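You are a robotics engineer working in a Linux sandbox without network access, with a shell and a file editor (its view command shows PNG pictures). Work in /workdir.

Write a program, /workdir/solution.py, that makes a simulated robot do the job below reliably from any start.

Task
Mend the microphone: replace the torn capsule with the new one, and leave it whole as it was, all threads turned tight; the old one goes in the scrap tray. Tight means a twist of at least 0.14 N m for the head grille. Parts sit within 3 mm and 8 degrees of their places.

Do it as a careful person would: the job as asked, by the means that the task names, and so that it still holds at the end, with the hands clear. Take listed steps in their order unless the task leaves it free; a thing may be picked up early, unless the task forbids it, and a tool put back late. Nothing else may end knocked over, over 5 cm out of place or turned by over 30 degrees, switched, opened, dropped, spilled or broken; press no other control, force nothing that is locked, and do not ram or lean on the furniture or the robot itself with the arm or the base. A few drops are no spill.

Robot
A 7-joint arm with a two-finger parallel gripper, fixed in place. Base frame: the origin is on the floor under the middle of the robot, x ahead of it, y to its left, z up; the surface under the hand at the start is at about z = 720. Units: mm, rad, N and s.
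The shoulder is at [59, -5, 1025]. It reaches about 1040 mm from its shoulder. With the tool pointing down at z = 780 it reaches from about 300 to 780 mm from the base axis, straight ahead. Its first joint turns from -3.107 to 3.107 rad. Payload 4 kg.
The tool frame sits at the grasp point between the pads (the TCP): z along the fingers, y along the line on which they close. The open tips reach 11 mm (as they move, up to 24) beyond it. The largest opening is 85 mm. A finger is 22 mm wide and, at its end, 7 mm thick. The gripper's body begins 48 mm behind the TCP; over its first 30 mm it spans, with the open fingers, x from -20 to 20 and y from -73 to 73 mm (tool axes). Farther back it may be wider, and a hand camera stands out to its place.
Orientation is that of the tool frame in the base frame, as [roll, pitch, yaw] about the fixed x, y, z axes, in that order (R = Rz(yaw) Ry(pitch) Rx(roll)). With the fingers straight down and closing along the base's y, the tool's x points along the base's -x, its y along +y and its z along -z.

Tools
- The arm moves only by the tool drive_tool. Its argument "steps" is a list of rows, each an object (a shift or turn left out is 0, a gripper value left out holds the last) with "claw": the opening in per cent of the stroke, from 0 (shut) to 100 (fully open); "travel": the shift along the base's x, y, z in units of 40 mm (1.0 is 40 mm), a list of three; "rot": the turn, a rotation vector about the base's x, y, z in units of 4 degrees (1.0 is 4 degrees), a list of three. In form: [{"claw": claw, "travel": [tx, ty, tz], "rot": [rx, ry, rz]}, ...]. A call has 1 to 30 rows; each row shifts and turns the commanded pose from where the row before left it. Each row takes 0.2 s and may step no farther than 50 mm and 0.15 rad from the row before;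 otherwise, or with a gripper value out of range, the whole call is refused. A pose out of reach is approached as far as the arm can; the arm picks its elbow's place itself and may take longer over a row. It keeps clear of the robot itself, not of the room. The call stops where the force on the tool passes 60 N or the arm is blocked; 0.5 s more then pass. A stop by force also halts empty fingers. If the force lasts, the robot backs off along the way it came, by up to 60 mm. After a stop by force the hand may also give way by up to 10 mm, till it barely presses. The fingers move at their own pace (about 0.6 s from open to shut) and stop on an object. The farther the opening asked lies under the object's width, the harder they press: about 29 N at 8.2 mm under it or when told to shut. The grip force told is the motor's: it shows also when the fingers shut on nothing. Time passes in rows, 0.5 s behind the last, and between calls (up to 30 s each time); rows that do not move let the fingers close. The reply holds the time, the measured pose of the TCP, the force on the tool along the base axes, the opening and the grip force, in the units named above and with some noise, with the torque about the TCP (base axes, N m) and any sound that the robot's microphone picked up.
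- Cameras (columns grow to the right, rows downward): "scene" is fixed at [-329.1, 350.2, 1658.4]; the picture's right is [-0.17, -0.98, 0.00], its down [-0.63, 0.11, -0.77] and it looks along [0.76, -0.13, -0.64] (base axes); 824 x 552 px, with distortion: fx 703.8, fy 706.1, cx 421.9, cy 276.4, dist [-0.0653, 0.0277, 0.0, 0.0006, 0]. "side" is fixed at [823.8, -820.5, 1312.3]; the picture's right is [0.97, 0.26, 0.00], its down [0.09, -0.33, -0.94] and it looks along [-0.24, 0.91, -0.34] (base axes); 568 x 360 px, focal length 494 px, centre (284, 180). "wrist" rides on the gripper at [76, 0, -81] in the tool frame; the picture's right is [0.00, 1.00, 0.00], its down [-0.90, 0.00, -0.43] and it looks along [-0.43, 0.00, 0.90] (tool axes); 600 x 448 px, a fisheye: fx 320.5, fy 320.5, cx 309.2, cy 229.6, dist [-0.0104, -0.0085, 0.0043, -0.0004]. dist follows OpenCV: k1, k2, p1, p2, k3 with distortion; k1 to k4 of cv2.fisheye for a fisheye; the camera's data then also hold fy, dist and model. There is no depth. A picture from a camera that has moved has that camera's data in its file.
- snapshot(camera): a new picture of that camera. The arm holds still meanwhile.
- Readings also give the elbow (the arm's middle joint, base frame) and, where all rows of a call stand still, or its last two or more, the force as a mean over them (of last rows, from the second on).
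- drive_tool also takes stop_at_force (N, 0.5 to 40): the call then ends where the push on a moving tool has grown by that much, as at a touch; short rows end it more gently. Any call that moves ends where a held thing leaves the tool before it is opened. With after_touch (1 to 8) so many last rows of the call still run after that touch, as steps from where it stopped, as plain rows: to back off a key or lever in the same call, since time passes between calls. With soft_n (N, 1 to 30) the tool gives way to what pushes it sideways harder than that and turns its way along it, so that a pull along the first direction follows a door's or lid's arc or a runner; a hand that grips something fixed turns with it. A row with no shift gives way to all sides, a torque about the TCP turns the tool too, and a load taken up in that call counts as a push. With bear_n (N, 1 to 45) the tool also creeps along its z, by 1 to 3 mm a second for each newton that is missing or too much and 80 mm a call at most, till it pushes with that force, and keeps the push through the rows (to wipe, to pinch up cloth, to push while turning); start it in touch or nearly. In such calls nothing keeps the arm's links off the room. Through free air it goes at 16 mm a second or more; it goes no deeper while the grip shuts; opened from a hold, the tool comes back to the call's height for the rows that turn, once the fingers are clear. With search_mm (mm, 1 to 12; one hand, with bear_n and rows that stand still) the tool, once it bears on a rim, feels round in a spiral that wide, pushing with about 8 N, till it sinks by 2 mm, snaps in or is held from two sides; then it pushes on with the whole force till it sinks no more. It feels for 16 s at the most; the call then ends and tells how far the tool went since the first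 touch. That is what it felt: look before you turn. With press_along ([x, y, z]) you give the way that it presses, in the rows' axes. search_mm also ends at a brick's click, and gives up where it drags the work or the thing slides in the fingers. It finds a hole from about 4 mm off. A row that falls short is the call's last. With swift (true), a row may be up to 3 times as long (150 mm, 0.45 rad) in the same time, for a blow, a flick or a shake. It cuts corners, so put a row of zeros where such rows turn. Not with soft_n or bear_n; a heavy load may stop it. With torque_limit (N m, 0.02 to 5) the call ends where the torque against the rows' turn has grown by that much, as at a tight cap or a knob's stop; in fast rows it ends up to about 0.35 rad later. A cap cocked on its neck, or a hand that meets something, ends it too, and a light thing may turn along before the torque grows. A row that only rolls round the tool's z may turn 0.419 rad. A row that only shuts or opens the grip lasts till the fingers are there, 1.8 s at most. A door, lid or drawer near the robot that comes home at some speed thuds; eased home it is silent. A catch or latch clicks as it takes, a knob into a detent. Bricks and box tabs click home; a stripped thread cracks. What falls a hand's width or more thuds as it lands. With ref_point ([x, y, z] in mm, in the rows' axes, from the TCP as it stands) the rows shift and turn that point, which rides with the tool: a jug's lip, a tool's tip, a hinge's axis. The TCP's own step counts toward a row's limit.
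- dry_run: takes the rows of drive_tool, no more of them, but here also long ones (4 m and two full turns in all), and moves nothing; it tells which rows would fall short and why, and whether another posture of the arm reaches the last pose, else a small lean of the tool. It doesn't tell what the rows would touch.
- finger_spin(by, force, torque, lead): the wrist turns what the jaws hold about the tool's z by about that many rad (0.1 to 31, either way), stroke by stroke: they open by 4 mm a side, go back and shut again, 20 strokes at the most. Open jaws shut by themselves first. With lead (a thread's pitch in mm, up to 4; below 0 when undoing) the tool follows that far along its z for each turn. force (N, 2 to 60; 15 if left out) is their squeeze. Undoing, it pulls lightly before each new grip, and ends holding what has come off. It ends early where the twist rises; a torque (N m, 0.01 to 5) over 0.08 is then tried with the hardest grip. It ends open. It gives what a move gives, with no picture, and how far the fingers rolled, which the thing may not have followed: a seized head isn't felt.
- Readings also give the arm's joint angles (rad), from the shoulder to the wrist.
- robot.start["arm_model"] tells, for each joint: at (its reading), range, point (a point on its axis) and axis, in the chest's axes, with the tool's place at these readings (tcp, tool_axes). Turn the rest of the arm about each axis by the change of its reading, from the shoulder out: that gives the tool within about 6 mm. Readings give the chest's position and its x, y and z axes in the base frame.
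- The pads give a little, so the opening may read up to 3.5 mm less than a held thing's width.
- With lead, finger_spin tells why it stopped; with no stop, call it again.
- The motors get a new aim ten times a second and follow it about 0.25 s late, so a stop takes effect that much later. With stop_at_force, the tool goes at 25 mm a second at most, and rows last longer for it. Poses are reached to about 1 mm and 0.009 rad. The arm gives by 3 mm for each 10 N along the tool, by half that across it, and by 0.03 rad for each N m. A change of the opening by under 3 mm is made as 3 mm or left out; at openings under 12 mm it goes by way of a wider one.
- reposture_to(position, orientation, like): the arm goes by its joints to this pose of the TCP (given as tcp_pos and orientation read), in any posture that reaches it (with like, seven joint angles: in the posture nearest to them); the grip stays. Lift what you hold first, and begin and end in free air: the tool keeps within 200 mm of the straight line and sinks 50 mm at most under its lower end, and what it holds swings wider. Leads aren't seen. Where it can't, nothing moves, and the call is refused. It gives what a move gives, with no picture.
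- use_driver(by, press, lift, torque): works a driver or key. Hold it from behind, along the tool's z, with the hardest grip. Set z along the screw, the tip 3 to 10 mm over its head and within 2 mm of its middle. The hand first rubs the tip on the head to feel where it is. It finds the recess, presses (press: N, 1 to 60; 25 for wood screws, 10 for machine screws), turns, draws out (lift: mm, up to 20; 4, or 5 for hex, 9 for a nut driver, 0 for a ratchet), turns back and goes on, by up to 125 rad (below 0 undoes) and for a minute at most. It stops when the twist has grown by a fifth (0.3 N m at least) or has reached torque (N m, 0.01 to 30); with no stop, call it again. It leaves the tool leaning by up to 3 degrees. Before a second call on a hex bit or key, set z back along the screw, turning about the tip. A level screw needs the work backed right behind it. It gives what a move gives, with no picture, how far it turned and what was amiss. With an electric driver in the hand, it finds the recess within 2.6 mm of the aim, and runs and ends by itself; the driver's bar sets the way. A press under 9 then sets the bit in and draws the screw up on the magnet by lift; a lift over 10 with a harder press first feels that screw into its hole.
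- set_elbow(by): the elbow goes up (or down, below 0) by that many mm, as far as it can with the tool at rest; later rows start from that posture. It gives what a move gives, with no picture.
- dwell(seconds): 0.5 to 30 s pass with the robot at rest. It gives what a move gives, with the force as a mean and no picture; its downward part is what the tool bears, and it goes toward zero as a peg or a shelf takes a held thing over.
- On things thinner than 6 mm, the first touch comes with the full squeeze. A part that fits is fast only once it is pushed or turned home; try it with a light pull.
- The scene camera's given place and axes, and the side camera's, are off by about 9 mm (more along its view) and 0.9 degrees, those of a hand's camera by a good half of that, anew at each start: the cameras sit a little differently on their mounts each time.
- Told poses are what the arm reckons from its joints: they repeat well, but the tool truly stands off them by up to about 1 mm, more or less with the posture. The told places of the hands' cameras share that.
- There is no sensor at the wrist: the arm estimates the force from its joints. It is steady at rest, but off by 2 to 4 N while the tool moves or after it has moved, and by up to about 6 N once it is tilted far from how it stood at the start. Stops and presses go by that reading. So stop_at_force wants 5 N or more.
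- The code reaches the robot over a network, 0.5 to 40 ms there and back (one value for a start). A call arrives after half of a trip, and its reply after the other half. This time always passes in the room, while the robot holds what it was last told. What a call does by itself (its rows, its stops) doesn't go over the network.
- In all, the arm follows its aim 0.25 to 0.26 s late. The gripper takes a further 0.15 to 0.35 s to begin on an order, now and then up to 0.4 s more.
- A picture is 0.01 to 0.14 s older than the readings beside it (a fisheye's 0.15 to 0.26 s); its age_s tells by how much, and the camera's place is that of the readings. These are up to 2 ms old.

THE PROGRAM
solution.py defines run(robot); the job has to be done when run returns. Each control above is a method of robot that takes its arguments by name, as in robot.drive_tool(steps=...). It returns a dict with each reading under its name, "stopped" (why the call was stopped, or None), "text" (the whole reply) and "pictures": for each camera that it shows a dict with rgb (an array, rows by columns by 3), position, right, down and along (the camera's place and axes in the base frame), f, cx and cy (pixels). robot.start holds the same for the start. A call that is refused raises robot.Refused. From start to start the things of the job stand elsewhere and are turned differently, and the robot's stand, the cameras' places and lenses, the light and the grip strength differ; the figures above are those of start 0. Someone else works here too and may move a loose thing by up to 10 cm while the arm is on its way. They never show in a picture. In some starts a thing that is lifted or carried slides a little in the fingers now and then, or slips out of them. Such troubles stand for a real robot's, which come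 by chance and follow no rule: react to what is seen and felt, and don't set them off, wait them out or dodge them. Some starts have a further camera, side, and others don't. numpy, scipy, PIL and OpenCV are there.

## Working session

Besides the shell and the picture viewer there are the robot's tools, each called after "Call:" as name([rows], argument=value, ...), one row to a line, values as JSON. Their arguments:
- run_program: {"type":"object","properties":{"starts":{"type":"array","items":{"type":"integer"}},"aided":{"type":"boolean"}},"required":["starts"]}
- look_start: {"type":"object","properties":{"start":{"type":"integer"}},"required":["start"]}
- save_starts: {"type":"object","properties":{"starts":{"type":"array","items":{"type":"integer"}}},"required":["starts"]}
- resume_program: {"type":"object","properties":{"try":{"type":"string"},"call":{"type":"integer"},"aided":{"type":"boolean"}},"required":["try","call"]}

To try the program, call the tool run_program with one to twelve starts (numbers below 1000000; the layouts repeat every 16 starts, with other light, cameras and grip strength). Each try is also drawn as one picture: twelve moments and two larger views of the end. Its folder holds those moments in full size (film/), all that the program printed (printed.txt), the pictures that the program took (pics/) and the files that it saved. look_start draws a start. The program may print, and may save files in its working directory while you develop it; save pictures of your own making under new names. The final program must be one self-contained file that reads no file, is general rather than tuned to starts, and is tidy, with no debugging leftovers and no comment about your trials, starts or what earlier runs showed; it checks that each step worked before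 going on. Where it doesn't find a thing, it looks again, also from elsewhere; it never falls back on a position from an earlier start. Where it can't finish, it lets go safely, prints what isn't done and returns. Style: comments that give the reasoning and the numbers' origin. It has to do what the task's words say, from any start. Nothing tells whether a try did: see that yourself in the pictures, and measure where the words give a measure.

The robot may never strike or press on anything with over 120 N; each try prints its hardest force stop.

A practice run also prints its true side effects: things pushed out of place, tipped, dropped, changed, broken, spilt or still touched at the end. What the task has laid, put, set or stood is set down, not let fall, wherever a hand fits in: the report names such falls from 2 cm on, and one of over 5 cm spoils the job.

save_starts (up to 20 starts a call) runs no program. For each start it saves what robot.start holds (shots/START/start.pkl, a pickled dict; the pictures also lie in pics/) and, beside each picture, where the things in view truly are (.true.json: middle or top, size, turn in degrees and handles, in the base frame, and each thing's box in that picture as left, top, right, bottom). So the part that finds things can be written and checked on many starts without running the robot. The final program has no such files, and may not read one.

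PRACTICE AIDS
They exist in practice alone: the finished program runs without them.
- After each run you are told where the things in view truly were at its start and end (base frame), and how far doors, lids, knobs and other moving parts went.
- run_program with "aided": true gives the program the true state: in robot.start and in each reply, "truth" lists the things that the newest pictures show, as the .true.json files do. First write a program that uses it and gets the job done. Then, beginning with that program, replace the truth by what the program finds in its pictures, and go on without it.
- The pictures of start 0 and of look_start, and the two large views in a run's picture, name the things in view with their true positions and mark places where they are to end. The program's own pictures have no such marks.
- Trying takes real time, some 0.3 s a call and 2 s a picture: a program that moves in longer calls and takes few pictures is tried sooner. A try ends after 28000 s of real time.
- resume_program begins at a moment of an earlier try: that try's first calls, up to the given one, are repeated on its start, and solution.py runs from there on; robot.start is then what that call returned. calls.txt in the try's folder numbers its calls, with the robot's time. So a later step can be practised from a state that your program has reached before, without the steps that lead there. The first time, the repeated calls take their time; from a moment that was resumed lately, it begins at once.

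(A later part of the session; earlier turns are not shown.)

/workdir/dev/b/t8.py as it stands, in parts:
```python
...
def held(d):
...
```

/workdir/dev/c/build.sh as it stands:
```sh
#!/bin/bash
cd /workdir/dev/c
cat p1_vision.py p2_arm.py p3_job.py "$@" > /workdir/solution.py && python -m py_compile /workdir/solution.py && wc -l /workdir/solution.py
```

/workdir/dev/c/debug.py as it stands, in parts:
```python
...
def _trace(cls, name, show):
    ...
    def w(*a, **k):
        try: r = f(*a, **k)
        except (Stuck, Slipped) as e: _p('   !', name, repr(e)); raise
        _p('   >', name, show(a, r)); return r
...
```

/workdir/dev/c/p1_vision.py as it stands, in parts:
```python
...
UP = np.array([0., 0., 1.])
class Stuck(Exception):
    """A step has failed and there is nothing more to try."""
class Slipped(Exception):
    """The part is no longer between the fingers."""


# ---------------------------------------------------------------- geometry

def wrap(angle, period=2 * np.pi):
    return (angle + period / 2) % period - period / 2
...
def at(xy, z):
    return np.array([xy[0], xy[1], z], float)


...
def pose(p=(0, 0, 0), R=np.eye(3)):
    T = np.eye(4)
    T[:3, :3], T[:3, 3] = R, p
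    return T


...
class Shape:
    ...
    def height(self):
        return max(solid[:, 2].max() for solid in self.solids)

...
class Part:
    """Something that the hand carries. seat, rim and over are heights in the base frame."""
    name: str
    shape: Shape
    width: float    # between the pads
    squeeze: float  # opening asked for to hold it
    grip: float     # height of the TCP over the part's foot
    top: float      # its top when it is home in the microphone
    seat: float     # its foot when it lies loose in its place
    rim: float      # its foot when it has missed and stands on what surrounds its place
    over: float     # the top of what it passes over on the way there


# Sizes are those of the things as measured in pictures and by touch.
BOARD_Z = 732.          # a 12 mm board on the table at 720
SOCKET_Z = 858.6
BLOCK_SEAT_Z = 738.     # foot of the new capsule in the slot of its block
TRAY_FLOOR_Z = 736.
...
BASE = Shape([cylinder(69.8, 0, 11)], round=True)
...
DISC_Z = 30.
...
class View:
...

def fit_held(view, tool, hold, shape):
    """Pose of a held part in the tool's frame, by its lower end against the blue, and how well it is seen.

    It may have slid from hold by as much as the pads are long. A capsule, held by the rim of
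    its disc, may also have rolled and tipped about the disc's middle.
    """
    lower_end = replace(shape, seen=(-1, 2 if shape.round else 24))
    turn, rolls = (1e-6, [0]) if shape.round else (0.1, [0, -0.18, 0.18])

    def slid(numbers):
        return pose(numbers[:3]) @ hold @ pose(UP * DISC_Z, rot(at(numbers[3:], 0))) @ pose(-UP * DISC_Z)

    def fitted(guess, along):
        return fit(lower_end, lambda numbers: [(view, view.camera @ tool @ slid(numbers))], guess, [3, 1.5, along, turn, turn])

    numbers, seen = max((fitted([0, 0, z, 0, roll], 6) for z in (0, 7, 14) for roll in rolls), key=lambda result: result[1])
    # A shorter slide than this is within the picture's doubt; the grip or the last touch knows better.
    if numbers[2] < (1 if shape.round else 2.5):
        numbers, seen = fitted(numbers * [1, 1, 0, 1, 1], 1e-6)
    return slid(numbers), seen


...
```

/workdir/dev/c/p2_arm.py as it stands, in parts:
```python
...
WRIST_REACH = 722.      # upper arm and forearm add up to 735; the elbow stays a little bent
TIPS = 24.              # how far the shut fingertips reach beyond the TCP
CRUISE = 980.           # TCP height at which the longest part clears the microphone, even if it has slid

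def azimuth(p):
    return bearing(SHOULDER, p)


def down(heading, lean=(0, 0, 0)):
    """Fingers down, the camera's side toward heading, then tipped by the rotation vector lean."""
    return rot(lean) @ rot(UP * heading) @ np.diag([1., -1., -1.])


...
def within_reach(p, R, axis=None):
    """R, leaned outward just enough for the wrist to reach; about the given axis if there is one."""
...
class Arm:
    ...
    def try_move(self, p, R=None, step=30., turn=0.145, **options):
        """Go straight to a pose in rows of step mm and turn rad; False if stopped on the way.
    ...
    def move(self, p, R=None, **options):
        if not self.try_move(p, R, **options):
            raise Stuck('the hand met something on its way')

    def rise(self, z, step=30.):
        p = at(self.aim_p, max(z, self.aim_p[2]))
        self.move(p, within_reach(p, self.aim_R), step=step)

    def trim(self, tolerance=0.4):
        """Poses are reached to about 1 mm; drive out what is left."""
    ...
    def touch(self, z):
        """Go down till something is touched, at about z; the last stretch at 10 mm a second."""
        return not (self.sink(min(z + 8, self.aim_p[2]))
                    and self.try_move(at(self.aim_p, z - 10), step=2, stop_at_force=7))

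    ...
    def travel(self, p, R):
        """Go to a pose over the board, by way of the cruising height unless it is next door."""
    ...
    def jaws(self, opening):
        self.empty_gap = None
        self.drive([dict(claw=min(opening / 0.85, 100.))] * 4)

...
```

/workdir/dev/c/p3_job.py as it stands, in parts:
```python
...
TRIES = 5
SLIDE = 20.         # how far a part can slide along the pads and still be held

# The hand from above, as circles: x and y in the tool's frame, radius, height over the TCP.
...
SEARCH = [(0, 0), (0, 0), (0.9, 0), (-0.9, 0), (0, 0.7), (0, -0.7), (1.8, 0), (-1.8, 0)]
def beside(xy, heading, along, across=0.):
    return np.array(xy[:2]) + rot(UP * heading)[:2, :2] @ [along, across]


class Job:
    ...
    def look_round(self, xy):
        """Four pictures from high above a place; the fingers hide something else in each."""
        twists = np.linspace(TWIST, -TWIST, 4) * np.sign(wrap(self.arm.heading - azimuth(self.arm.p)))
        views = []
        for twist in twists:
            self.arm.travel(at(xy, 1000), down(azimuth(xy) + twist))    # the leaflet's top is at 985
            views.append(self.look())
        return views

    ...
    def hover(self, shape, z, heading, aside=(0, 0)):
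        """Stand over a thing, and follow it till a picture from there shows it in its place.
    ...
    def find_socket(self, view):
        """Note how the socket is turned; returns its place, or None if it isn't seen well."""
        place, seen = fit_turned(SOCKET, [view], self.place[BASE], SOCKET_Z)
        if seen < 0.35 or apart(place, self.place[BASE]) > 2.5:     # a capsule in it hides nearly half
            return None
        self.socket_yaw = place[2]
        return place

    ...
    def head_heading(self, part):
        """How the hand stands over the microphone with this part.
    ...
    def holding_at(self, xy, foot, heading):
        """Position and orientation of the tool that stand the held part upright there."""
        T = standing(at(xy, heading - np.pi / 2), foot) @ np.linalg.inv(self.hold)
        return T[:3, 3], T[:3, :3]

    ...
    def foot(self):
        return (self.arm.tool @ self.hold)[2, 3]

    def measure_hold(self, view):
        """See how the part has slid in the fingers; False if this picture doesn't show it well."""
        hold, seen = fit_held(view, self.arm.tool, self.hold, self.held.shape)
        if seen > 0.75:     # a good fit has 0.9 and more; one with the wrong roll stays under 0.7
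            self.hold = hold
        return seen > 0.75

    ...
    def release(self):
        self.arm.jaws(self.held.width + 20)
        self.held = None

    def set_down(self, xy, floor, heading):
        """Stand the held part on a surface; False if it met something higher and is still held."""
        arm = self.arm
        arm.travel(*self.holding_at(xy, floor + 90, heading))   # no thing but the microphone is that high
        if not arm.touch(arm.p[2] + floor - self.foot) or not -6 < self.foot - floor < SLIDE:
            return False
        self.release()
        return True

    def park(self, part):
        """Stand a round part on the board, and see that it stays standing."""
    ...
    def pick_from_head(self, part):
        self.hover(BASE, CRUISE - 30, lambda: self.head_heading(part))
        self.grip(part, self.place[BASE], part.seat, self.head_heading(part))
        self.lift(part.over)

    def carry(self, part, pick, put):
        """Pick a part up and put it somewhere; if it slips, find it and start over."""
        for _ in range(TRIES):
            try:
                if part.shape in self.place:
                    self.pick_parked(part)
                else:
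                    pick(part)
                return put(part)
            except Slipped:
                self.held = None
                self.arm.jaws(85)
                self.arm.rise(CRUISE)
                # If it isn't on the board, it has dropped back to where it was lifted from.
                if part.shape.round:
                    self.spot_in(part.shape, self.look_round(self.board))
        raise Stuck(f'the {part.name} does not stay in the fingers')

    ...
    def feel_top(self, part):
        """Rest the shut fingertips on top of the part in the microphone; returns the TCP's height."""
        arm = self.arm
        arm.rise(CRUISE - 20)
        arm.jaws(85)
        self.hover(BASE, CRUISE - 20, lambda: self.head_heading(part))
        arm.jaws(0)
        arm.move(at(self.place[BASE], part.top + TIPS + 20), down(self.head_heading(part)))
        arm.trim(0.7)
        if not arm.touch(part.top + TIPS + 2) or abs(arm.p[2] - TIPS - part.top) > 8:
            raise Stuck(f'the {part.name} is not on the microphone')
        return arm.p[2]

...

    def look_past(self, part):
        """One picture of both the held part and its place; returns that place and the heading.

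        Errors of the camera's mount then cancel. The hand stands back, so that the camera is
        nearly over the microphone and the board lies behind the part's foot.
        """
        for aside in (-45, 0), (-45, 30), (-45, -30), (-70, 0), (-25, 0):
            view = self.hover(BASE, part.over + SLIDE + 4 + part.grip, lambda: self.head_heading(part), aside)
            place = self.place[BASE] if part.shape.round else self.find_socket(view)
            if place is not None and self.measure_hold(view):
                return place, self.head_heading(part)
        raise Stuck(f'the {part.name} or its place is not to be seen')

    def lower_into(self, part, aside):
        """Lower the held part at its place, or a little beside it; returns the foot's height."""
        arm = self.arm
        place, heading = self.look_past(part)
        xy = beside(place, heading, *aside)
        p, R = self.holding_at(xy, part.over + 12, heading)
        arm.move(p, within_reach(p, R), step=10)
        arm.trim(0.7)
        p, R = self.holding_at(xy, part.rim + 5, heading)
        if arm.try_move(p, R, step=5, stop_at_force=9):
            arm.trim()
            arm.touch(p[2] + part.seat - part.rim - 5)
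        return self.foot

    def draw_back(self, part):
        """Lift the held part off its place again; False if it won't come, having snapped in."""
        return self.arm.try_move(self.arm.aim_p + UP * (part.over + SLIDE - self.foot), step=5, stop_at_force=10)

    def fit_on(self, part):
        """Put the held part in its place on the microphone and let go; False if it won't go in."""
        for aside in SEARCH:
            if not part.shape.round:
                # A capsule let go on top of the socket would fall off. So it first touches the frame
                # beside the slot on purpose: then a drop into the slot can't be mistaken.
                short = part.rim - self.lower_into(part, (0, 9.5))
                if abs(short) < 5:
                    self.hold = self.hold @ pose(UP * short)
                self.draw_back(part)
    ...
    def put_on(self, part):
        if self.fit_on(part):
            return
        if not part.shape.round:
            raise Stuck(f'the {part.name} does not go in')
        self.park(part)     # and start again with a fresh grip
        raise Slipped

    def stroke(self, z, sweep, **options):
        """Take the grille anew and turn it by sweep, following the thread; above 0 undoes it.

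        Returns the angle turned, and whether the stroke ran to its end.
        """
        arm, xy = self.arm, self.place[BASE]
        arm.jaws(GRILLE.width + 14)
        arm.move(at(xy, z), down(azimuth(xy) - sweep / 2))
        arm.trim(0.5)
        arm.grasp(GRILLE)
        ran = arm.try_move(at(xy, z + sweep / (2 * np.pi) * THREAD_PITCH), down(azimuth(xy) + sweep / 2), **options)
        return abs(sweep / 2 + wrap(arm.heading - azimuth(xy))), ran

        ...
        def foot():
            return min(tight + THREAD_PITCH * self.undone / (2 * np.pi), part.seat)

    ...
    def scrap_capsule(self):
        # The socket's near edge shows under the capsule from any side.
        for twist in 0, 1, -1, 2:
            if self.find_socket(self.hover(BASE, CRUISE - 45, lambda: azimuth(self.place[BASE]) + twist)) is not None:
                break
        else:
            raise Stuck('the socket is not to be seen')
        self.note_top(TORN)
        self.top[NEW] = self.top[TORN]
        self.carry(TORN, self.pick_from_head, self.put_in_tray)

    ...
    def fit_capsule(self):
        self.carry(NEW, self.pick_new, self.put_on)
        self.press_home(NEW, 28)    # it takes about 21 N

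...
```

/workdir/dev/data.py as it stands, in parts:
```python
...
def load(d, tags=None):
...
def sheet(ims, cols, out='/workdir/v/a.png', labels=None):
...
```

Call:
run_program(starts=[59,60,61,62,63,64,65,66,67,68,69,70], aided=true)

```text
start 59: the program ran to its end; ended at 662 s after 341 calls; force stops 0; side effects: none; picture: runs/031_start59/film.png
truly, at the start (base frame, mm): capsule middle [653.0, 73.0, 761.0], turned -45.0 degrees; head grille middle [568.0, 200.0, 875.0], turned -45.0 degrees; scrap tray top [469.0, 363.0, 736.0], turned -45.0 degrees
truly, at the end (base frame, mm): capsule middle [568.0, 200.0, 873.0], turned -45.0 degrees; head grille middle [568.0, 200.0, 875.0], turned -110.0 degrees; torn capsule middle [469.0, 363.0, 759.0], turned -48.0 degrees; scrap tray top [469.0, 363.0, 736.0], turned -45.0 degrees; announcer microphone middle [568.0, 200.0, 795.0], turned -45.0 degrees; blue work board middle [547.0, 179.0, 733.0], turned -45.0 degrees; scrap tray middle [469.0, 363.0, 743.0], turned -45.0 degrees; microphone leaflet middle [826.0, 411.0, 853.0], turned -31.0 degrees
The microphone is mended.

start 60: the program ran to its end; ended at 635 s after 328 calls; force stops 0; side effects: none; picture: runs/031_start60/film.png
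truly, at the start (base frame, mm): capsule middle [688.0, 108.0, 761.0], turned -45.0 degrees; head grille middle [603.0, 236.0, 875.0], turned -45.0 degrees; scrap tray top [504.0, 398.0, 736.0], turned -45.0 degrees; announcer microphone middle [603.0, 236.0, 795.0], turned -45.0 degrees; blue work board middle [582.0, 214.0, 733.0], turned -45.0 degrees
truly, at the end (base frame, mm): capsule middle [605.0, 236.0, 873.0], turned -46.0 degrees; head grille middle [605.0, 236.0, 875.0], turned -112.0 degrees; torn capsule middle [506.0, 399.0, 759.0], turned -48.0 degrees; scrap tray top [505.0, 398.0, 736.0], turned -45.0 degrees; announcer microphone middle [605.0, 236.0, 795.0], turned -46.0 degrees; blue work board middle [582.0, 214.0, 733.0], turned -45.0 degrees; scrap tray middle [505.0, 398.0, 743.0], turned -45.0 degrees; microphone leaflet middle [864.0, 397.0, 853.0], turned -41.0 degrees
The microphone is mended.

start 61: the program ran to its end; ended at 552 s after 309 calls; force stops 0; side effects: none; picture: runs/031_start61/film.png
truly, at the start (base frame, mm): capsule middle [759.0, 108.0, 761.0], turned -45.0 degrees; head grille middle [674.0, 236.0, 875.0], turned -45.0 degrees; scrap tray top [575.0, 398.0, 736.0], turned -45.0 degrees
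truly, at the end (base frame, mm): capsule middle [675.0, 236.0, 873.0], turned -46.0 degrees; pop screen middle [675.0, 236.0, 877.0], turned -45.0 degrees; head grille middle [489.0, 215.0, 768.0], turned -18.0 degrees; torn capsule middle [575.0, 398.0, 759.0], turned -53.0 degrees; scrap tray top [576.0, 399.0, 736.0], turned -45.0 degrees; announcer microphone middle [675.0, 236.0, 795.0], turned -45.0 degrees; blue work board middle [653.0, 215.0, 733.0], turned -45.0 degrees; scrap tray middle [576.0, 399.0, 743.0], turned -45.0 degrees
Stopped: the head grille or its place is not to be seen. Not done: screw the head grille on tight.

start 62: the program ran to its end; ended at 668 s after 337 calls; force stops 0; side effects: none; picture: runs/031_start62/film.png
truly, at the start (base frame, mm): capsule middle [723.0, 144.0, 761.0], turned -45.0 degrees; head grille middle [638.0, 271.0, 875.0], turned -45.0 degrees; scrap tray top [539.0, 434.0, 736.0], turned -45.0 degrees
truly, at the end (base frame, mm): capsule middle [638.0, 270.0, 873.0], turned -45.0 degrees; head grille middle [638.0, 270.0, 875.0], turned -114.0 degrees; torn capsule middle [540.0, 434.0, 759.0], turned -48.0 degrees; scrap tray top [540.0, 434.0, 736.0], turned -45.0 degrees; announcer microphone middle [638.0, 270.0, 795.0], turned -45.0 degrees; blue work board middle [617.0, 250.0, 733.0], turned -45.0 degrees; scrap tray middle [540.0, 434.0, 743.0], turned -45.0 degrees; microphone leaflet middle [894.0, 457.0, 853.0], turned -48.0 degrees
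The microphone is mended.

start 63: the program ran to its end; ended at 663 s after 336 calls; force stops 0; side effects: none; picture: runs/031_start63/film.png
truly, at the start (base frame, mm): capsule middle [688.0, 38.0, 761.0], turned -45.0 degrees; head grille middle [603.0, 165.0, 875.0], turned -45.0 degrees; scrap tray top [504.0, 327.0, 736.0], turned -45.0 degrees
truly, at the end (base frame, mm): capsule middle [603.0, 165.0, 873.0], turned -45.0 degrees; head grille middle [603.0, 165.0, 875.0], turned -114.0 degrees; torn capsule middle [505.0, 327.0, 759.0], turned -53.0 degrees; scrap tray top [504.0, 328.0, 736.0], turned -45.0 degrees; announcer microphone middle [603.0, 165.0, 795.0], turned -45.0 degrees; blue work board middle [582.0, 144.0, 733.0], turned -45.0 degrees; scrap tray middle [504.0, 328.0, 743.0], turned -45.0 degrees; microphone leaflet middle [786.0, 401.0, 853.0], turned -55.0 degrees
The microphone is mended.

start 64: the program ran to its end; ended at 639 s after 320 calls; force stops 0; side effects: none; picture: runs/031_start64/film.png
truly, at the start (base frame, mm): capsule middle [653.0, 73.0, 761.0], turned -45.0 degrees; head grille middle [568.0, 200.0, 875.0], turned -45.0 degrees; scrap tray top [469.0, 363.0, 736.0], turned -45.0 degrees; announcer microphone middle [568.0, 200.0, 795.0], turned -45.0 degrees; blue work board middle [547.0, 179.0, 733.0], turned -45.0 degrees
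truly, at the end (base frame, mm): capsule middle [569.0, 201.0, 873.0], turned -45.0 degrees; head grille middle [569.0, 201.0, 875.0], turned -114.0 degrees; torn capsule middle [469.0, 363.0, 759.0], turned -48.0 degrees; scrap tray top [469.0, 363.0, 736.0], turned -45.0 degrees; announcer microphone middle [569.0, 201.0, 795.0], turned -45.0 degrees; blue work board middle [547.0, 179.0, 733.0], turned -45.0 degrees; scrap tray middle [469.0, 363.0, 743.0], turned -45.0 degrees; microphone leaflet middle [721.0, 433.0, 853.0], turned -38.0 degrees
The microphone is mended.

start 65: the program ran to its end; ended at 652 s after 335 calls; force stops 0; side effects: none; picture: runs/031_start65/film.png
truly, at the start (base frame, mm): capsule middle [617.0, 108.0, 761.0], turned -45.0 degrees; head grille middle [532.0, 235.0, 875.0], turned -45.0 degrees; scrap tray top [433.0, 398.0, 736.0], turned -45.0 degrees; announcer microphone middle [532.0, 235.0, 795.0], turned -45.0 degrees; blue work board middle [511.0, 214.0, 733.0], turned -45.0 degrees; scrap tray middle [433.0, 398.0, 743.0], turned -45.0 degrees
truly, at the end (base frame, mm): capsule middle [532.0, 236.0, 873.0], turned -45.0 degrees; head grille middle [532.0, 236.0, 875.0], turned -116.0 degrees; torn capsule middle [433.0, 399.0, 759.0], turned -43.0 degrees; scrap tray top [433.0, 398.0, 736.0], turned -45.0 degrees; announcer microphone middle [532.0, 236.0, 795.0], turned -45.0 degrees; blue work board middle [511.0, 214.0, 733.0], turned -45.0 degrees; scrap tray middle [433.0, 398.0, 743.0], turned -45.0 degrees; microphone leaflet middle [781.0, 438.0, 853.0], turned -60.0 degrees
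The microphone is mended.

start 66: the program ran to its end; ended at 629 s after 322 calls; force stops 0; side effects: none; picture: runs/031_start66/film.png
truly, at the start (base frame, mm): capsule middle [794.0, 73.0, 761.0], turned -45.0 degrees; head grille middle [709.0, 200.0, 875.0], turned -45.0 degrees; scrap tray top [610.0, 363.0, 736.0], turned -45.0 degrees
truly, at the end (base frame, mm): capsule middle [710.0, 201.0, 873.0], turned -45.0 degrees; head grille middle [710.0, 201.0, 875.0], turned -114.0 degrees; torn capsule middle [611.0, 363.0, 759.0], turned -56.0 degrees; scrap tray top [610.0, 363.0, 736.0], turned -45.0 degrees; announcer microphone middle [710.0, 201.0, 795.0], turned -45.0 degrees; blue work board middle [688.0, 179.0, 733.0], turned -45.0 degrees; microphone leaflet middle [950.0, 311.0, 853.0], turned -45.0 degrees; scrap tray middle [610.0, 363.0, 743.0], turned -45.0 degrees
The microphone is mended.

start 67: the program ran to its end; ended at 639 s after 330 calls; force stops 0; side effects: none; picture: runs/031_start67/film.png
truly, at the start (base frame, mm): capsule middle [653.0, 73.0, 761.0], turned -45.0 degrees; head grille middle [568.0, 200.0, 875.0], turned -45.0 degrees; scrap tray top [469.0, 363.0, 736.0], turned -45.0 degrees; announcer microphone middle [568.0, 200.0, 795.0], turned -45.0 degrees; blue work board middle [547.0, 179.0, 733.0], turned -45.0 degrees
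truly, at the end (base frame, mm): capsule middle [568.0, 200.0, 873.0], turned -46.0 degrees; head grille middle [568.0, 200.0, 875.0], turned -112.0 degrees; torn capsule middle [470.0, 364.0, 759.0], turned -48.0 degrees; scrap tray top [469.0, 363.0, 736.0], turned -45.0 degrees; announcer microphone middle [568.0, 200.0, 795.0], turned -45.0 degrees; blue work board middle [547.0, 179.0, 733.0], turned -45.0 degrees; scrap tray middle [469.0, 363.0, 743.0], turned -45.0 degrees; microphone leaflet middle [755.0, 491.0, 853.0], turned -27.0 degrees
The microphone is mended.

start 68: the program ran to its end; ended at 624 s after 320 calls; force stops 0; side effects: none; picture: runs/031_start68/film.png
truly, at the start (base frame, mm): capsule middle [759.0, -33.0, 761.0], turned -45.0 degrees; head grille middle [674.0, 94.0, 875.0], turned -45.0 degrees; scrap tray top [575.0, 257.0, 736.0], turned -45.0 degrees; scrap tray middle [575.0, 257.0, 743.0], turned -45.0 degrees; announcer microphone middle [674.0, 94.0, 795.0], turned -45.0 degrees; blue work board middle [653.0, 73.0, 733.0], turned -45.0 degrees
truly, at the end (base frame, mm): capsule middle [674.0, 96.0, 873.0], turned -45.0 degrees; head grille middle [674.0, 96.0, 875.0], turned -102.0 degrees; torn capsule middle [575.0, 258.0, 759.0], turned -64.0 degrees; scrap tray top [575.0, 257.0, 736.0], turned -45.0 degrees; announcer microphone middle [674.0, 96.0, 795.0], turned -46.0 degrees; blue work board middle [653.0, 73.0, 733.0], turned -45.0 degrees; scrap tray middle [575.0, 257.0, 743.0], turned -45.0 degrees; microphone leaflet middle [951.0, 239.0, 853.0], turned -52.0 degrees
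The microphone is mended.

start 69: the program ran to its end; ended at 658 s after 333 calls; force stops 0; side effects: none; picture: runs/031_start69/film.png
truly, at the start (base frame, mm): capsule middle [463.0, -460.0, 761.0], turned -90.0 degrees; head grille middle [493.0, -310.0, 875.0], turned -90.0 degrees; scrap tray top [538.0, -125.0, 736.0], turned -90.0 degrees; announcer microphone middle [493.0, -310.0, 795.0], turned -90.0 degrees; blue work board middle [463.0, -310.0, 733.0], turned -90.0 degrees; scrap tray middle [538.0, -125.0, 743.0], turned -90.0 degrees
truly, at the end (base frame, mm): capsule middle [493.0, -309.0, 873.0], turned -91.0 degrees; head grille middle [493.0, -309.0, 875.0], turned -148.0 degrees; torn capsule middle [538.0, -125.0, 759.0], turned -105.0 degrees; scrap tray top [538.0, -125.0, 736.0], turned -90.0 degrees; announcer microphone middle [493.0, -309.0, 795.0], turned -90.0 degrees; blue work board middle [463.0, -310.0, 733.0], turned -90.0 degrees; scrap tray middle [538.0, -125.0, 743.0], turned -90.0 degrees; microphone leaflet middle [817.0, -315.0, 853.0], turned -98.0 degrees
The microphone is mended.

start 70: the program ran to its end; ended at 676 s after 344 calls; force stops 0; side effects: none; picture: runs/031_start70/film.png
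truly, at the start (base frame, mm): capsule middle [723.0, 2.0, 761.0], turned -45.0 degrees; head grille middle [638.0, 130.0, 875.0], turned -45.0 degrees; scrap tray top [539.0, 292.0, 736.0], turned -45.0 degrees
truly, at the end (base frame, mm): capsule middle [638.0, 129.0, 873.0], turned -46.0 degrees; head grille middle [638.0, 129.0, 875.0], turned -104.0 degrees; torn capsule middle [538.0, 295.0, 759.0], turned -58.0 degrees; scrap tray top [539.0, 292.0, 736.0], turned -45.0 degrees; announcer microphone middle [638.0, 129.0, 795.0], turned -45.0 degrees; blue work board middle [617.0, 108.0, 733.0], turned -45.0 degrees; scrap tray middle [539.0, 292.0, 743.0], turned -45.0 degrees; microphone leaflet middle [902.0, 335.0, 853.0], turned -51.0 degrees
The microphone is mended.
```

```bash
cd /workdir/dev/c; python rep.py 031 | cut -c1-300
```

```text
031_start59 t662 Fxy6 H[-0.6,-3.0,3.4][0,5]/0.92 n:55.8 n:52.1 +1.5 +0.3 p:51.1 +1.2 -0.1 h:42.9 s0.65 s0.01 +0.0 
031_start60 t635 Fxy6 n:57.3 n:51.9 +1.2 -0.1 p:50.9 +1.2 -0.2 h:42.6 s0.59 s0.05 -0.1 
031_start61 t552 Fxy5 n:57.1 n:52.2 +1.1 -0.1 p:51.6 +1.3 +0.2 search:True H[0.4,-1.8,26.2][0,0]/0.58 H[-0.1,-1.8,18.7][0,0]/0.47 H[0.8,-0.9,24.6][0,0]/0.59 H[1.9,-0.4,22.3][0,0]/0.70 H[1.5,-0.2,15.7][0,0]/0.04 ! lower_into Stuck('the head grille or its place is not to be seen') NOT DONE
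031_start62 t668 Fxy7 n:57.6 n:51.8 +1.2 +0.0 p:50.7 +0.8 -0.3 h:42.8 s0.65 s0.12 +0.3 
031_start63 t663 Fxy7 n:57.1 n:52.0 +1.0 -0.1 p:51.2 +1.4 +0.2 h:42.9 s0.65 s0.02 -0.2 
031_start64 t639 Fxy5 H[-0.0,0.4,-0.0][0,0]/0.83 n:57.4 n:52.1 +1.3 -0.1 p:51.3 +1.1 +0.1 h:42.7 s0.66 s0.04 -0.2 
031_start65 t652 Fxy3 n:57.6 n:52.0 +1.4 +0.2 p:51.5 +1.1 -0.2 h:42.7 s0.67 s0.17 +0.0 
031_start66 t629 Fxy5 n:57.4 n:52.0 +1.3 +0.0 p:51.1 +1.2 +0.0 h:42.4 s0.64 s0.01 -0.2 
031_start67 t639 Fxy8 H[-0.3,0.6,-0.0][0,3]/0.95 n:57.2 n:51.7 +0.8 -0.3 p:51.3 +1.3 +0.0 h:42.6 s0.64 s0.01 +0.0 
031_start68 t624 Fxy7 n:57.0 n:51.7 +1.1 +0.0 p:50.4 +0.1 H[-0.1,-1.9,-0.0][0,0]/1.00 h:45.1 s0.67 s0.15 +0.1 
031_start69 t658 Fxy4 n:57.2 n:51.8 +1.3 -0.1 p:51.2 +1.3 +0.1 H[4.7,0.7,4.9][0,0]/0.78 h:40.9 s0.70 s0.17 +0.2 
031_start70 t676 Fxy5 search:True n:57.8 n:51.5 +1.3 -0.1 p:51.2 +1.1 -0.1 h:42.4 s0.75 s0.23 -0.1 
```

```bash
cd /workdir/runs; grep -E "pic[0-9]+ hover<(look_past|hover_parked)|fit_held|> grip|> search|> lift" 031_start61/log.txt | tail -16 | sed 's/new\[[^ ]* [^ ]* [^ ]* //; s/torn.*//' | cut -c1-200; grep -E "look_past<|fit_held|> lower_into head" 031_start69/log.txt | tail -3 | cut -c1-200; cd ../dev/c; cat > w7.py <<'E'
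from off import *
ims=[];lab=[]
for n,c in ((61,5),(69,1)):
    V=load('/workdir/runs/031_start%d'%n); L=[k for k,v in enumerate(V) if 'look_past' in v['tag']][-c:]
    for k in L: ims.append(V[k]['pic']['rgb'][40:400,90:530]); lab.append('%d pic%d'%(n,k))
sheet(ims,3,labels=lab)
E
python w7.py
```

```text
   > fit_held [-0.48  0.31 -0.  ] [ 0. -0.] 1.00
 252 pic24 hover<hover_parked<pick_parked screen[675, 236, 877]/-45/0 grille[567, 205, 768]/-75/0 
   > search True
 272 pic29 hover<hover_parked<pick_parked screen[675, 236, 877]/-45/0 grille[567, 205, 768]/-75/0 
   > grip head grille hold [-0.34  0.43 50.5 ]
   > lift 
 286 pic30 hover<look_past<lower_into screen[675, 236, 877]/-45/0 grille[628, 235, 923]/-40/2 
   > fit_held [ 0.36 -1.78 26.19] [-0.  0.] 0.58
 290 pic31 hover<look_past<lower_into screen[675, 236, 877]/-45/0 grille[627, 266, 922]/-40/2 
   > fit_held [-0.08 -1.84 18.74] [-0.  0.] 0.47
 294 pic32 hover<look_past<lower_into screen[675, 236, 877]/-45/0 grille[630, 205, 922]/-40/3 
   > fit_held [ 0.77 -0.94 24.6 ] [-0.  0.] 0.59
 298 pic33 hover<look_past<lower_into screen[675, 236, 877]/-45/0 grille[603, 234, 922]/-40/3 
   > fit_held [ 1.89 -0.37 22.28] [ 0. -0.] 0.70
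 302 pic34 hover<look_past<lower_into screen[675, 236, 877]/-45/0 grille[635, 236, 925]/-43/24 
   > fit_held [ 1.51 -0.23 15.66] [0. 0.] 0.04
 268 pic25 hover<look_past<lower_into new[493, -310, 873]/-91/0 screen[493, -310, 877]/-90/0 grille[464, -282, 960]/-147/0 torn[538, -125, 759]/-105/0 mic[493, -310, 795]/-90/0 tray[538, -125, 743]/-9
   > fit_held [4.72 0.73 4.87] [ 0. -0.] 0.78
   > lower_into head grille (0, 0) foot 840.9 hold [ 4.37  0.56 55.56]
```

View /workdir/v/a.png

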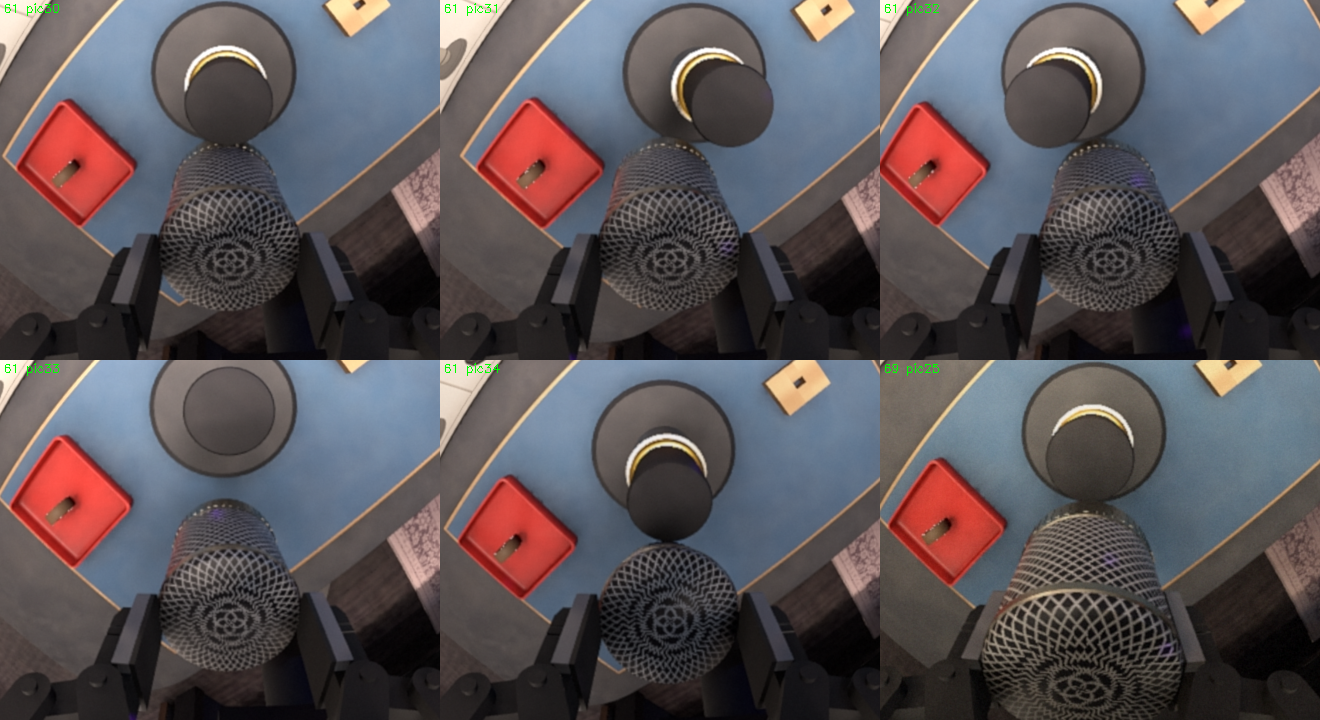

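```bash
cd /workdir/runs; sed -n '/ 252 pic24/,$p' 031_start61/log.txt | grep -v "look_round\|fit \|pic" | cut -c1-150 | head -32; grep -A6 " 252 pic24" 031_start61/log.txt | grep "fit"; tail -8 031_start61/log.txt | cut -c1-170
```

```text
   > search True
 269 t493 rise<travel<hover [519.2, 230.0, 998.5] h2.46 F [ 1.5 -0.7  0.1] Mz -0.01 g 85.1 q3 -0.08   
 270 t494 travel<hover<hover_parked [568.6, 207.1, 978.4] h2.39 F [ 0.8 -0.4 -0.2] Mz 0.01 g 85.1 q3 -0.06   
 271 t497 travel<hover<hover_parked [568.1, 207.1, 851.7] h2.39 F [ 1.1 -0.5  0.4] Mz -0.06 g 85.1 q3 -0.05   
 280 t514 jaws<grasp<grip [569.0, 206.3, 782.5] h-0.62 F [ 0.4 -1.1  0.9] Mz 0.1 g 53.5 q3 0.65   
   > grip head grille hold [-0.34  0.43 50.5 ]
   > lift 
 283 t519 rise<travel<hover [568.6, 206.5, 980.2] h-0.62 F [ 0.4 -0.4 -1.4] Mz 0.07 g 53.5 q3 0.76   
 284 t521 travel<hover<look_past [631.8, 234.8, 979.5] h0.05 F [-1.2 -1.6 -0. ] Mz 0.06 g 53.5 q3 0.59   
 285 t522 travel<hover<look_past [631.5, 235.2, 977.6] h0.05 F [-1.9 -1.   0.3] Mz 0.0 g 53.5 q3 0.59   
   > fit_held [ 0.36 -1.78 26.19] [-0.  0.] 0.58
 287 t524 rise<travel<hover [631.9, 235.2, 980.1] h0.05 F [ 0.4 -0.8 -0.2] Mz -0.07 g 53.5 q3 0.59   
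 288 t525 travel<hover<look_past [630.6, 265.8, 980.2] h0.05 F [ 1.  -1.9  0.2] Mz -0.06 g 53.5 q3 0.58   
 289 t526 travel<hover<look_past [630.7, 265.7, 977.1] h0.05 F [ 0.7 -0.4 -0.8] Mz 0.03 g 53.5 q3 0.58   
   > fit_held [-0.08 -1.84 18.74] [-0.  0.] 0.47
 291 t528 rise<travel<hover [630.7, 265.9, 980.2] h0.05 F [ 0.7 -0.4 -1. ] Mz -0.2 g 53.5 q3 0.58   
 292 t529 travel<hover<look_past [634.6, 205.6, 980.2] h0.06 F [ 1.2 -0.7 -1.3] Mz 0.01 g 53.5 q3 0.61   
 293 t530 travel<hover<look_past [634.5, 205.7, 977.0] h0.06 F [ 0.7 -0.3 -2.2] Mz 0.12 g 53.5 q3 0.61   
   > fit_held [ 0.77 -0.94 24.6 ] [-0.  0.] 0.59
 295 t532 rise<travel<hover [634.4, 205.5, 980.5] h0.06 F [ 0.6 -0.8 -1.8] Mz 0.04 g 53.5 q3 0.61   
 296 t533 travel<hover<look_past [606.6, 234.1, 980.0] h0.06 F [ 1.3  0.1 -1.9] Mz -0.09 g 53.5 q3 0.61   
 297 t534 travel<hover<look_past [606.9, 234.1, 976.7] h0.06 F [ 1.2  0.3 -1.3] Mz -0.04 g 53.5 q3 0.61   
   > fit_held [ 1.89 -0.37 22.28] [ 0. -0.] 0.70
 299 t536 rise<travel<hover [606.6, 234.1, 980.2] h0.06 F [ 0.6  0.7 -0.9] Mz -0.02 g 53.5 q3 0.61   
 300 t537 travel<hover<look_past [651.0, 237.2, 980.0] h0.06 F [-0.8 -0.9  0. ] Mz -0.04 g 53.5 q3 0.58   
 301 t538 travel<hover<look_past [651.0, 236.9, 976.8] h0.06 F [-0.9 -1.7 -0.8] Mz 0.0 g 53.5 q3 0.58   
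   > fit_held [ 1.51 -0.23 15.66] [0. 0.] 0.04
   ! lower_into Stuck('the head grille or its place is not to be seen')
   > free_spot [105.25  85.25]
 303 t540 rise<travel<set_down [652.1, 236.6, 980.1] h0.06 F [ 0.3 -0.7 -0.1] Mz -0.02 g 53.5 q3 0.58   
 304 t542 travel<set_down<stand_clear [520.2, 230.1, 979.7] h0.46 F [ 0.4 -0.1 -1.7] Mz -0.06 g 53.5 q3 0.54   
 305 t544 travel<set_down<stand_clear [520.3, 229.5, 872.8] h0.46 F [-0.  -0.9 -1.7] Mz 0.07 g 53.5 q3 0.51   
   fit grille [519.82 230.14   0.  ] 0.00
   > free_spot [105.25  85.25]
 303 t540 rise<travel<set_down [652.1, 236.6, 980.1] h0.06 F [ 0.3 -0.7 -0.1] Mz -0.02 g 53.5 q3 0.58   
 304 t542 travel<set_down<stand_clear [520.2, 230.1, 979.7] h0.46 F [ 0.4 -0.1 -1.7] Mz -0.06 g 53.5 q3 0.54   
 305 t544 travel<set_down<stand_clear [520.3, 229.5, 872.8] h0.46 F [-0.  -0.9 -1.7] Mz 0.07 g 53.5 q3 0.51   
 306 t547 sink<touch<set_down [521.0, 229.6, 827.9] h0.46 F [ 1.5 -0.3 -0.2] Mz -0.16 g 53.5 q3 0.47 {'stop_at_force': 9} STOP in row 12: the force on the tool changed by
 307 t549 jaws<stand_clear [520.0, 230.0, 827.9] h0.46 F [ 1.  -0.4 -0.3] Mz -0.19 g 85.1 q3 0.47   
 308 t551 rise<stand_clear [520.4, 229.5, 1020.2] h0.46 F [ 0.2 -1.   0. ] Mz -0.15 g 85.1 q3 0.55   
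 309 t552 jaws<stand_clear [520.3, 229.5, 1019.8] h0.46 F [ 0.  -1.2 -0.2] Mz -0.16 g 85.1 q3 0.55   
```

```bash
cd /workdir/dev/c; python - <<'E'
def sub(s,a,b,n=1):
    assert s.count(a)>=1,a
    return s.replace(a,b)
s=open('p1_vision.py').read()
s=sub(s,"""    over: float     # the top of what it passes over on the way there
""","""    over: float     # the top of what it passes over on the way there

    @property
    def slide(self):
        \"\"\"How far it can slide down the pads and still hang between their tips.\"\"\"
        return TIPS + (self.shape.height if self.shape.round else DISC_Z) - self.grip
""")
s=sub(s,"BOARD_Z = 732. ","TIPS = 24.              # how far the shut fingertips reach beyond the TCP\nBOARD_Z = 732. ")
s=sub(s,"def fit_held(view, tool, hold, shape):","def fit_held(view, tool, hold, part):")
s=sub(s,"""    It may have slid from hold by as much as the pads are long. A capsule, held by the rim of
    its disc, may also have rolled and tipped about the disc's middle.
    \"\"\"
    lower_end = replace(shape, seen=(-1, 2 if shape.round else 24))
""","""    It was last at hold, and may have slid since. A capsule, held by the rim of its disc, may
    also have rolled and tipped about the disc's middle.
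    \"\"\"
    shape = part.shape
    lower_end = replace(shape, seen=(-1, 2 if shape.round else 24))
""")
s=sub(s,"    numbers, seen = max((fitted([0, 0, z, 0, roll], 6) for z in (0, 7, 14) for roll in rolls), key=lambda result: result[1])\n",
"    fits = [fitted([0, 0, z, 0, roll], 6) for z in np.arange(0, part.slide, 7) for roll in rolls]\n    numbers, seen = max(fits, key=lambda result: result[1])\n")
open('p1_vision.py','w').write(s)
s=open('p2_arm.py').read()
s=sub(s,"TIPS = 24.              # how far the shut fingertips reach beyond the TCP\n","")
s=sub(s,"CRUISE = 980.           # TCP height at which the longest part clears the microphone, even if it has slid","CRUISE = 1010.          # TCP height at which the grille clears the pop screen even if it hangs from the tips")
open('p2_arm.py','w').write(s)
s=open('p3_job.py').read()
s=sub(s,"SLIDE = 20.         # how far a part can slide along the pads and still be held\n","OVER_HEAD = 955.    # TCP height at which the shut fingertips stand 20 mm over the grille\n")
s=sub(s,"self.arm.travel(at(xy, 1000), down(azimuth(xy) + twist))    # the leaflet's top is at 985","self.arm.travel(at(xy, CRUISE), down(azimuth(xy) + twist))")
s=sub(s,"self.hold, self.held.shape)","self.hold, self.held)")
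s=sub(s,"not -6 < self.foot - floor < SLIDE","not -6 < self.foot - floor < self.held.slide")
s=sub(s,"CRUISE - 30","OVER_HEAD"); s=sub(s,"CRUISE - 20","OVER_HEAD"); s=sub(s,"CRUISE - 45","OVER_HEAD - 20")
s=sub(s,"""        self.arm.rise(CRUISE)
        self.arm.jaws(85)
        if not home:""","""        self.arm.rise(OVER_HEAD)
        self.arm.jaws(85)
        if not home:""")
a=s.index("    def look_past(self, part):"); b=s.index("    def stroke(self, z, sweep")
s=s[:a]+'''    def look_past(self, part):
        """One picture of both the held part and its place; returns that place.

        Errors of the camera's mount then cancel. The hand stands back, so that the camera is
        nearly over the microphone and the board lies behind the part's foot.
        """
        z, back = part.over + 6 + part.grip + part.slide, -60 if part.shape.round else -45
        for aside in (back, 0), (back, 30), (back, -30), (back - 25, 0):
            view = self.hover(BASE, z, lambda: self.head_heading(part), aside)
            place = self.place[BASE] if part.shape.round else self.find_socket(view)
            if place is not None and self.measure_hold(view):
                if part.shape.round and self.hold[2, 3] > part.grip + 15:
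                    break   # held so near its top, it would swing aside at a touch
                return place
        raise BadHold

    def lower_into(self, part, aside):
        """Lower the held part at its place, or a little beside it; returns the foot's height."""
        arm = self.arm
        place, heading = self.look_past(part), self.head_heading(part)
        xy = beside(place, heading, *aside)
        p, R = self.holding_at(xy, part.over + 12, heading)
        arm.move(p, within_reach(p, R), step=10)
        arm.trim(0.7)
        p, R = self.holding_at(xy, part.rim + 5, heading)
        if arm.try_move(p, R, step=5, stop_at_force=9):
            arm.trim()
            arm.touch(p[2] + part.seat - part.rim - 5)
        return self.foot

    def draw_back(self, part):
        """Lift the held part off its place again; False if it won't come, having snapped in."""
        return self.arm.try_move(self.arm.aim_p + UP * (part.over + 12 - self.foot), step=5, stop_at_force=10)

    def fit_on(self, part):
        """Put the held part in its place on the microphone and let go."""
        for aside in SEARCH:
            if not part.shape.round:
                # A capsule let go on top of the socket would fall off. So it first touches the frame
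                # beside the slot on purpose: then a drop into the slot can't be mistaken.
                short = part.rim - self.lower_into(part, (0, 9.5))
                if abs(short) < 5:
                    self.hold = self.hold @ pose(UP * short)
                self.draw_back(part)
            if self.lower_into(part, aside) < part.seat + 0.4 * (part.rim - part.seat) or not self.draw_back(part):
                return self.release()
        raise BadHold

'''+s[b:]
s=s.replace("self.put_on","self.fit_on")
s=sub(s,"""            except Slipped:
                self.held = None
""","""            except BadHold:
                if not part.shape.round:
                    raise Stuck(f'the {part.name} does not go in')
                self.park(part)
            except Slipped:
                self.held = None
""")
open('p3_job.py','w').write(s)
s=open('p1_vision.py').read()
s=sub(s,'''    """The part is no longer between the fingers."""
''','''    """The part is no longer between the fingers."""


class BadHold(Exception):
    """The part is still held, but can't be put in its place like that."""
''')
open('p1_vision.py','w').write(s)
s=open('debug.py').read()
s=s.replace("except (Stuck, Slipped) as e","except (Stuck, Slipped, BadHold) as e")
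open('debug.py','w').write(s)
E
grep -n "def carry" -A24 p3_job.py
```

```text
254:    def carry(self, part, pick, put):
255-        """Pick a part up and put it somewhere; if it slips, find it and start over."""
256-        for _ in range(TRIES):
257-            try:
258-                if part.shape in self.place:
259-                    self.pick_parked(part)
260-                else:
261-                    pick(part)
262-                return put(part)
263-            except BadHold:
264-                if not part.shape.round:
265-                    raise Stuck(f'the {part.name} does not go in')
266-                self.park(part)
267-            except Slipped:
268-                self.held = None
269-                self.arm.jaws(85)
270-                self.arm.rise(CRUISE)
271-                # If it isn't on the board, it has dropped back to where it was lifted from.
272-                if part.shape.round:
273-                    self.spot_in(part.shape, self.look_round(self.board))
274-        raise Stuck(f'the {part.name} does not stay in the fingers')
275-
276-    # ------------------------------------------------------------ work on the microphone
277-
278-    def feel_top(self, part):
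```

```bash
cd /workdir/dev/c; ./build.sh debug.py
```

```text
1091 /workdir/solution.py
```

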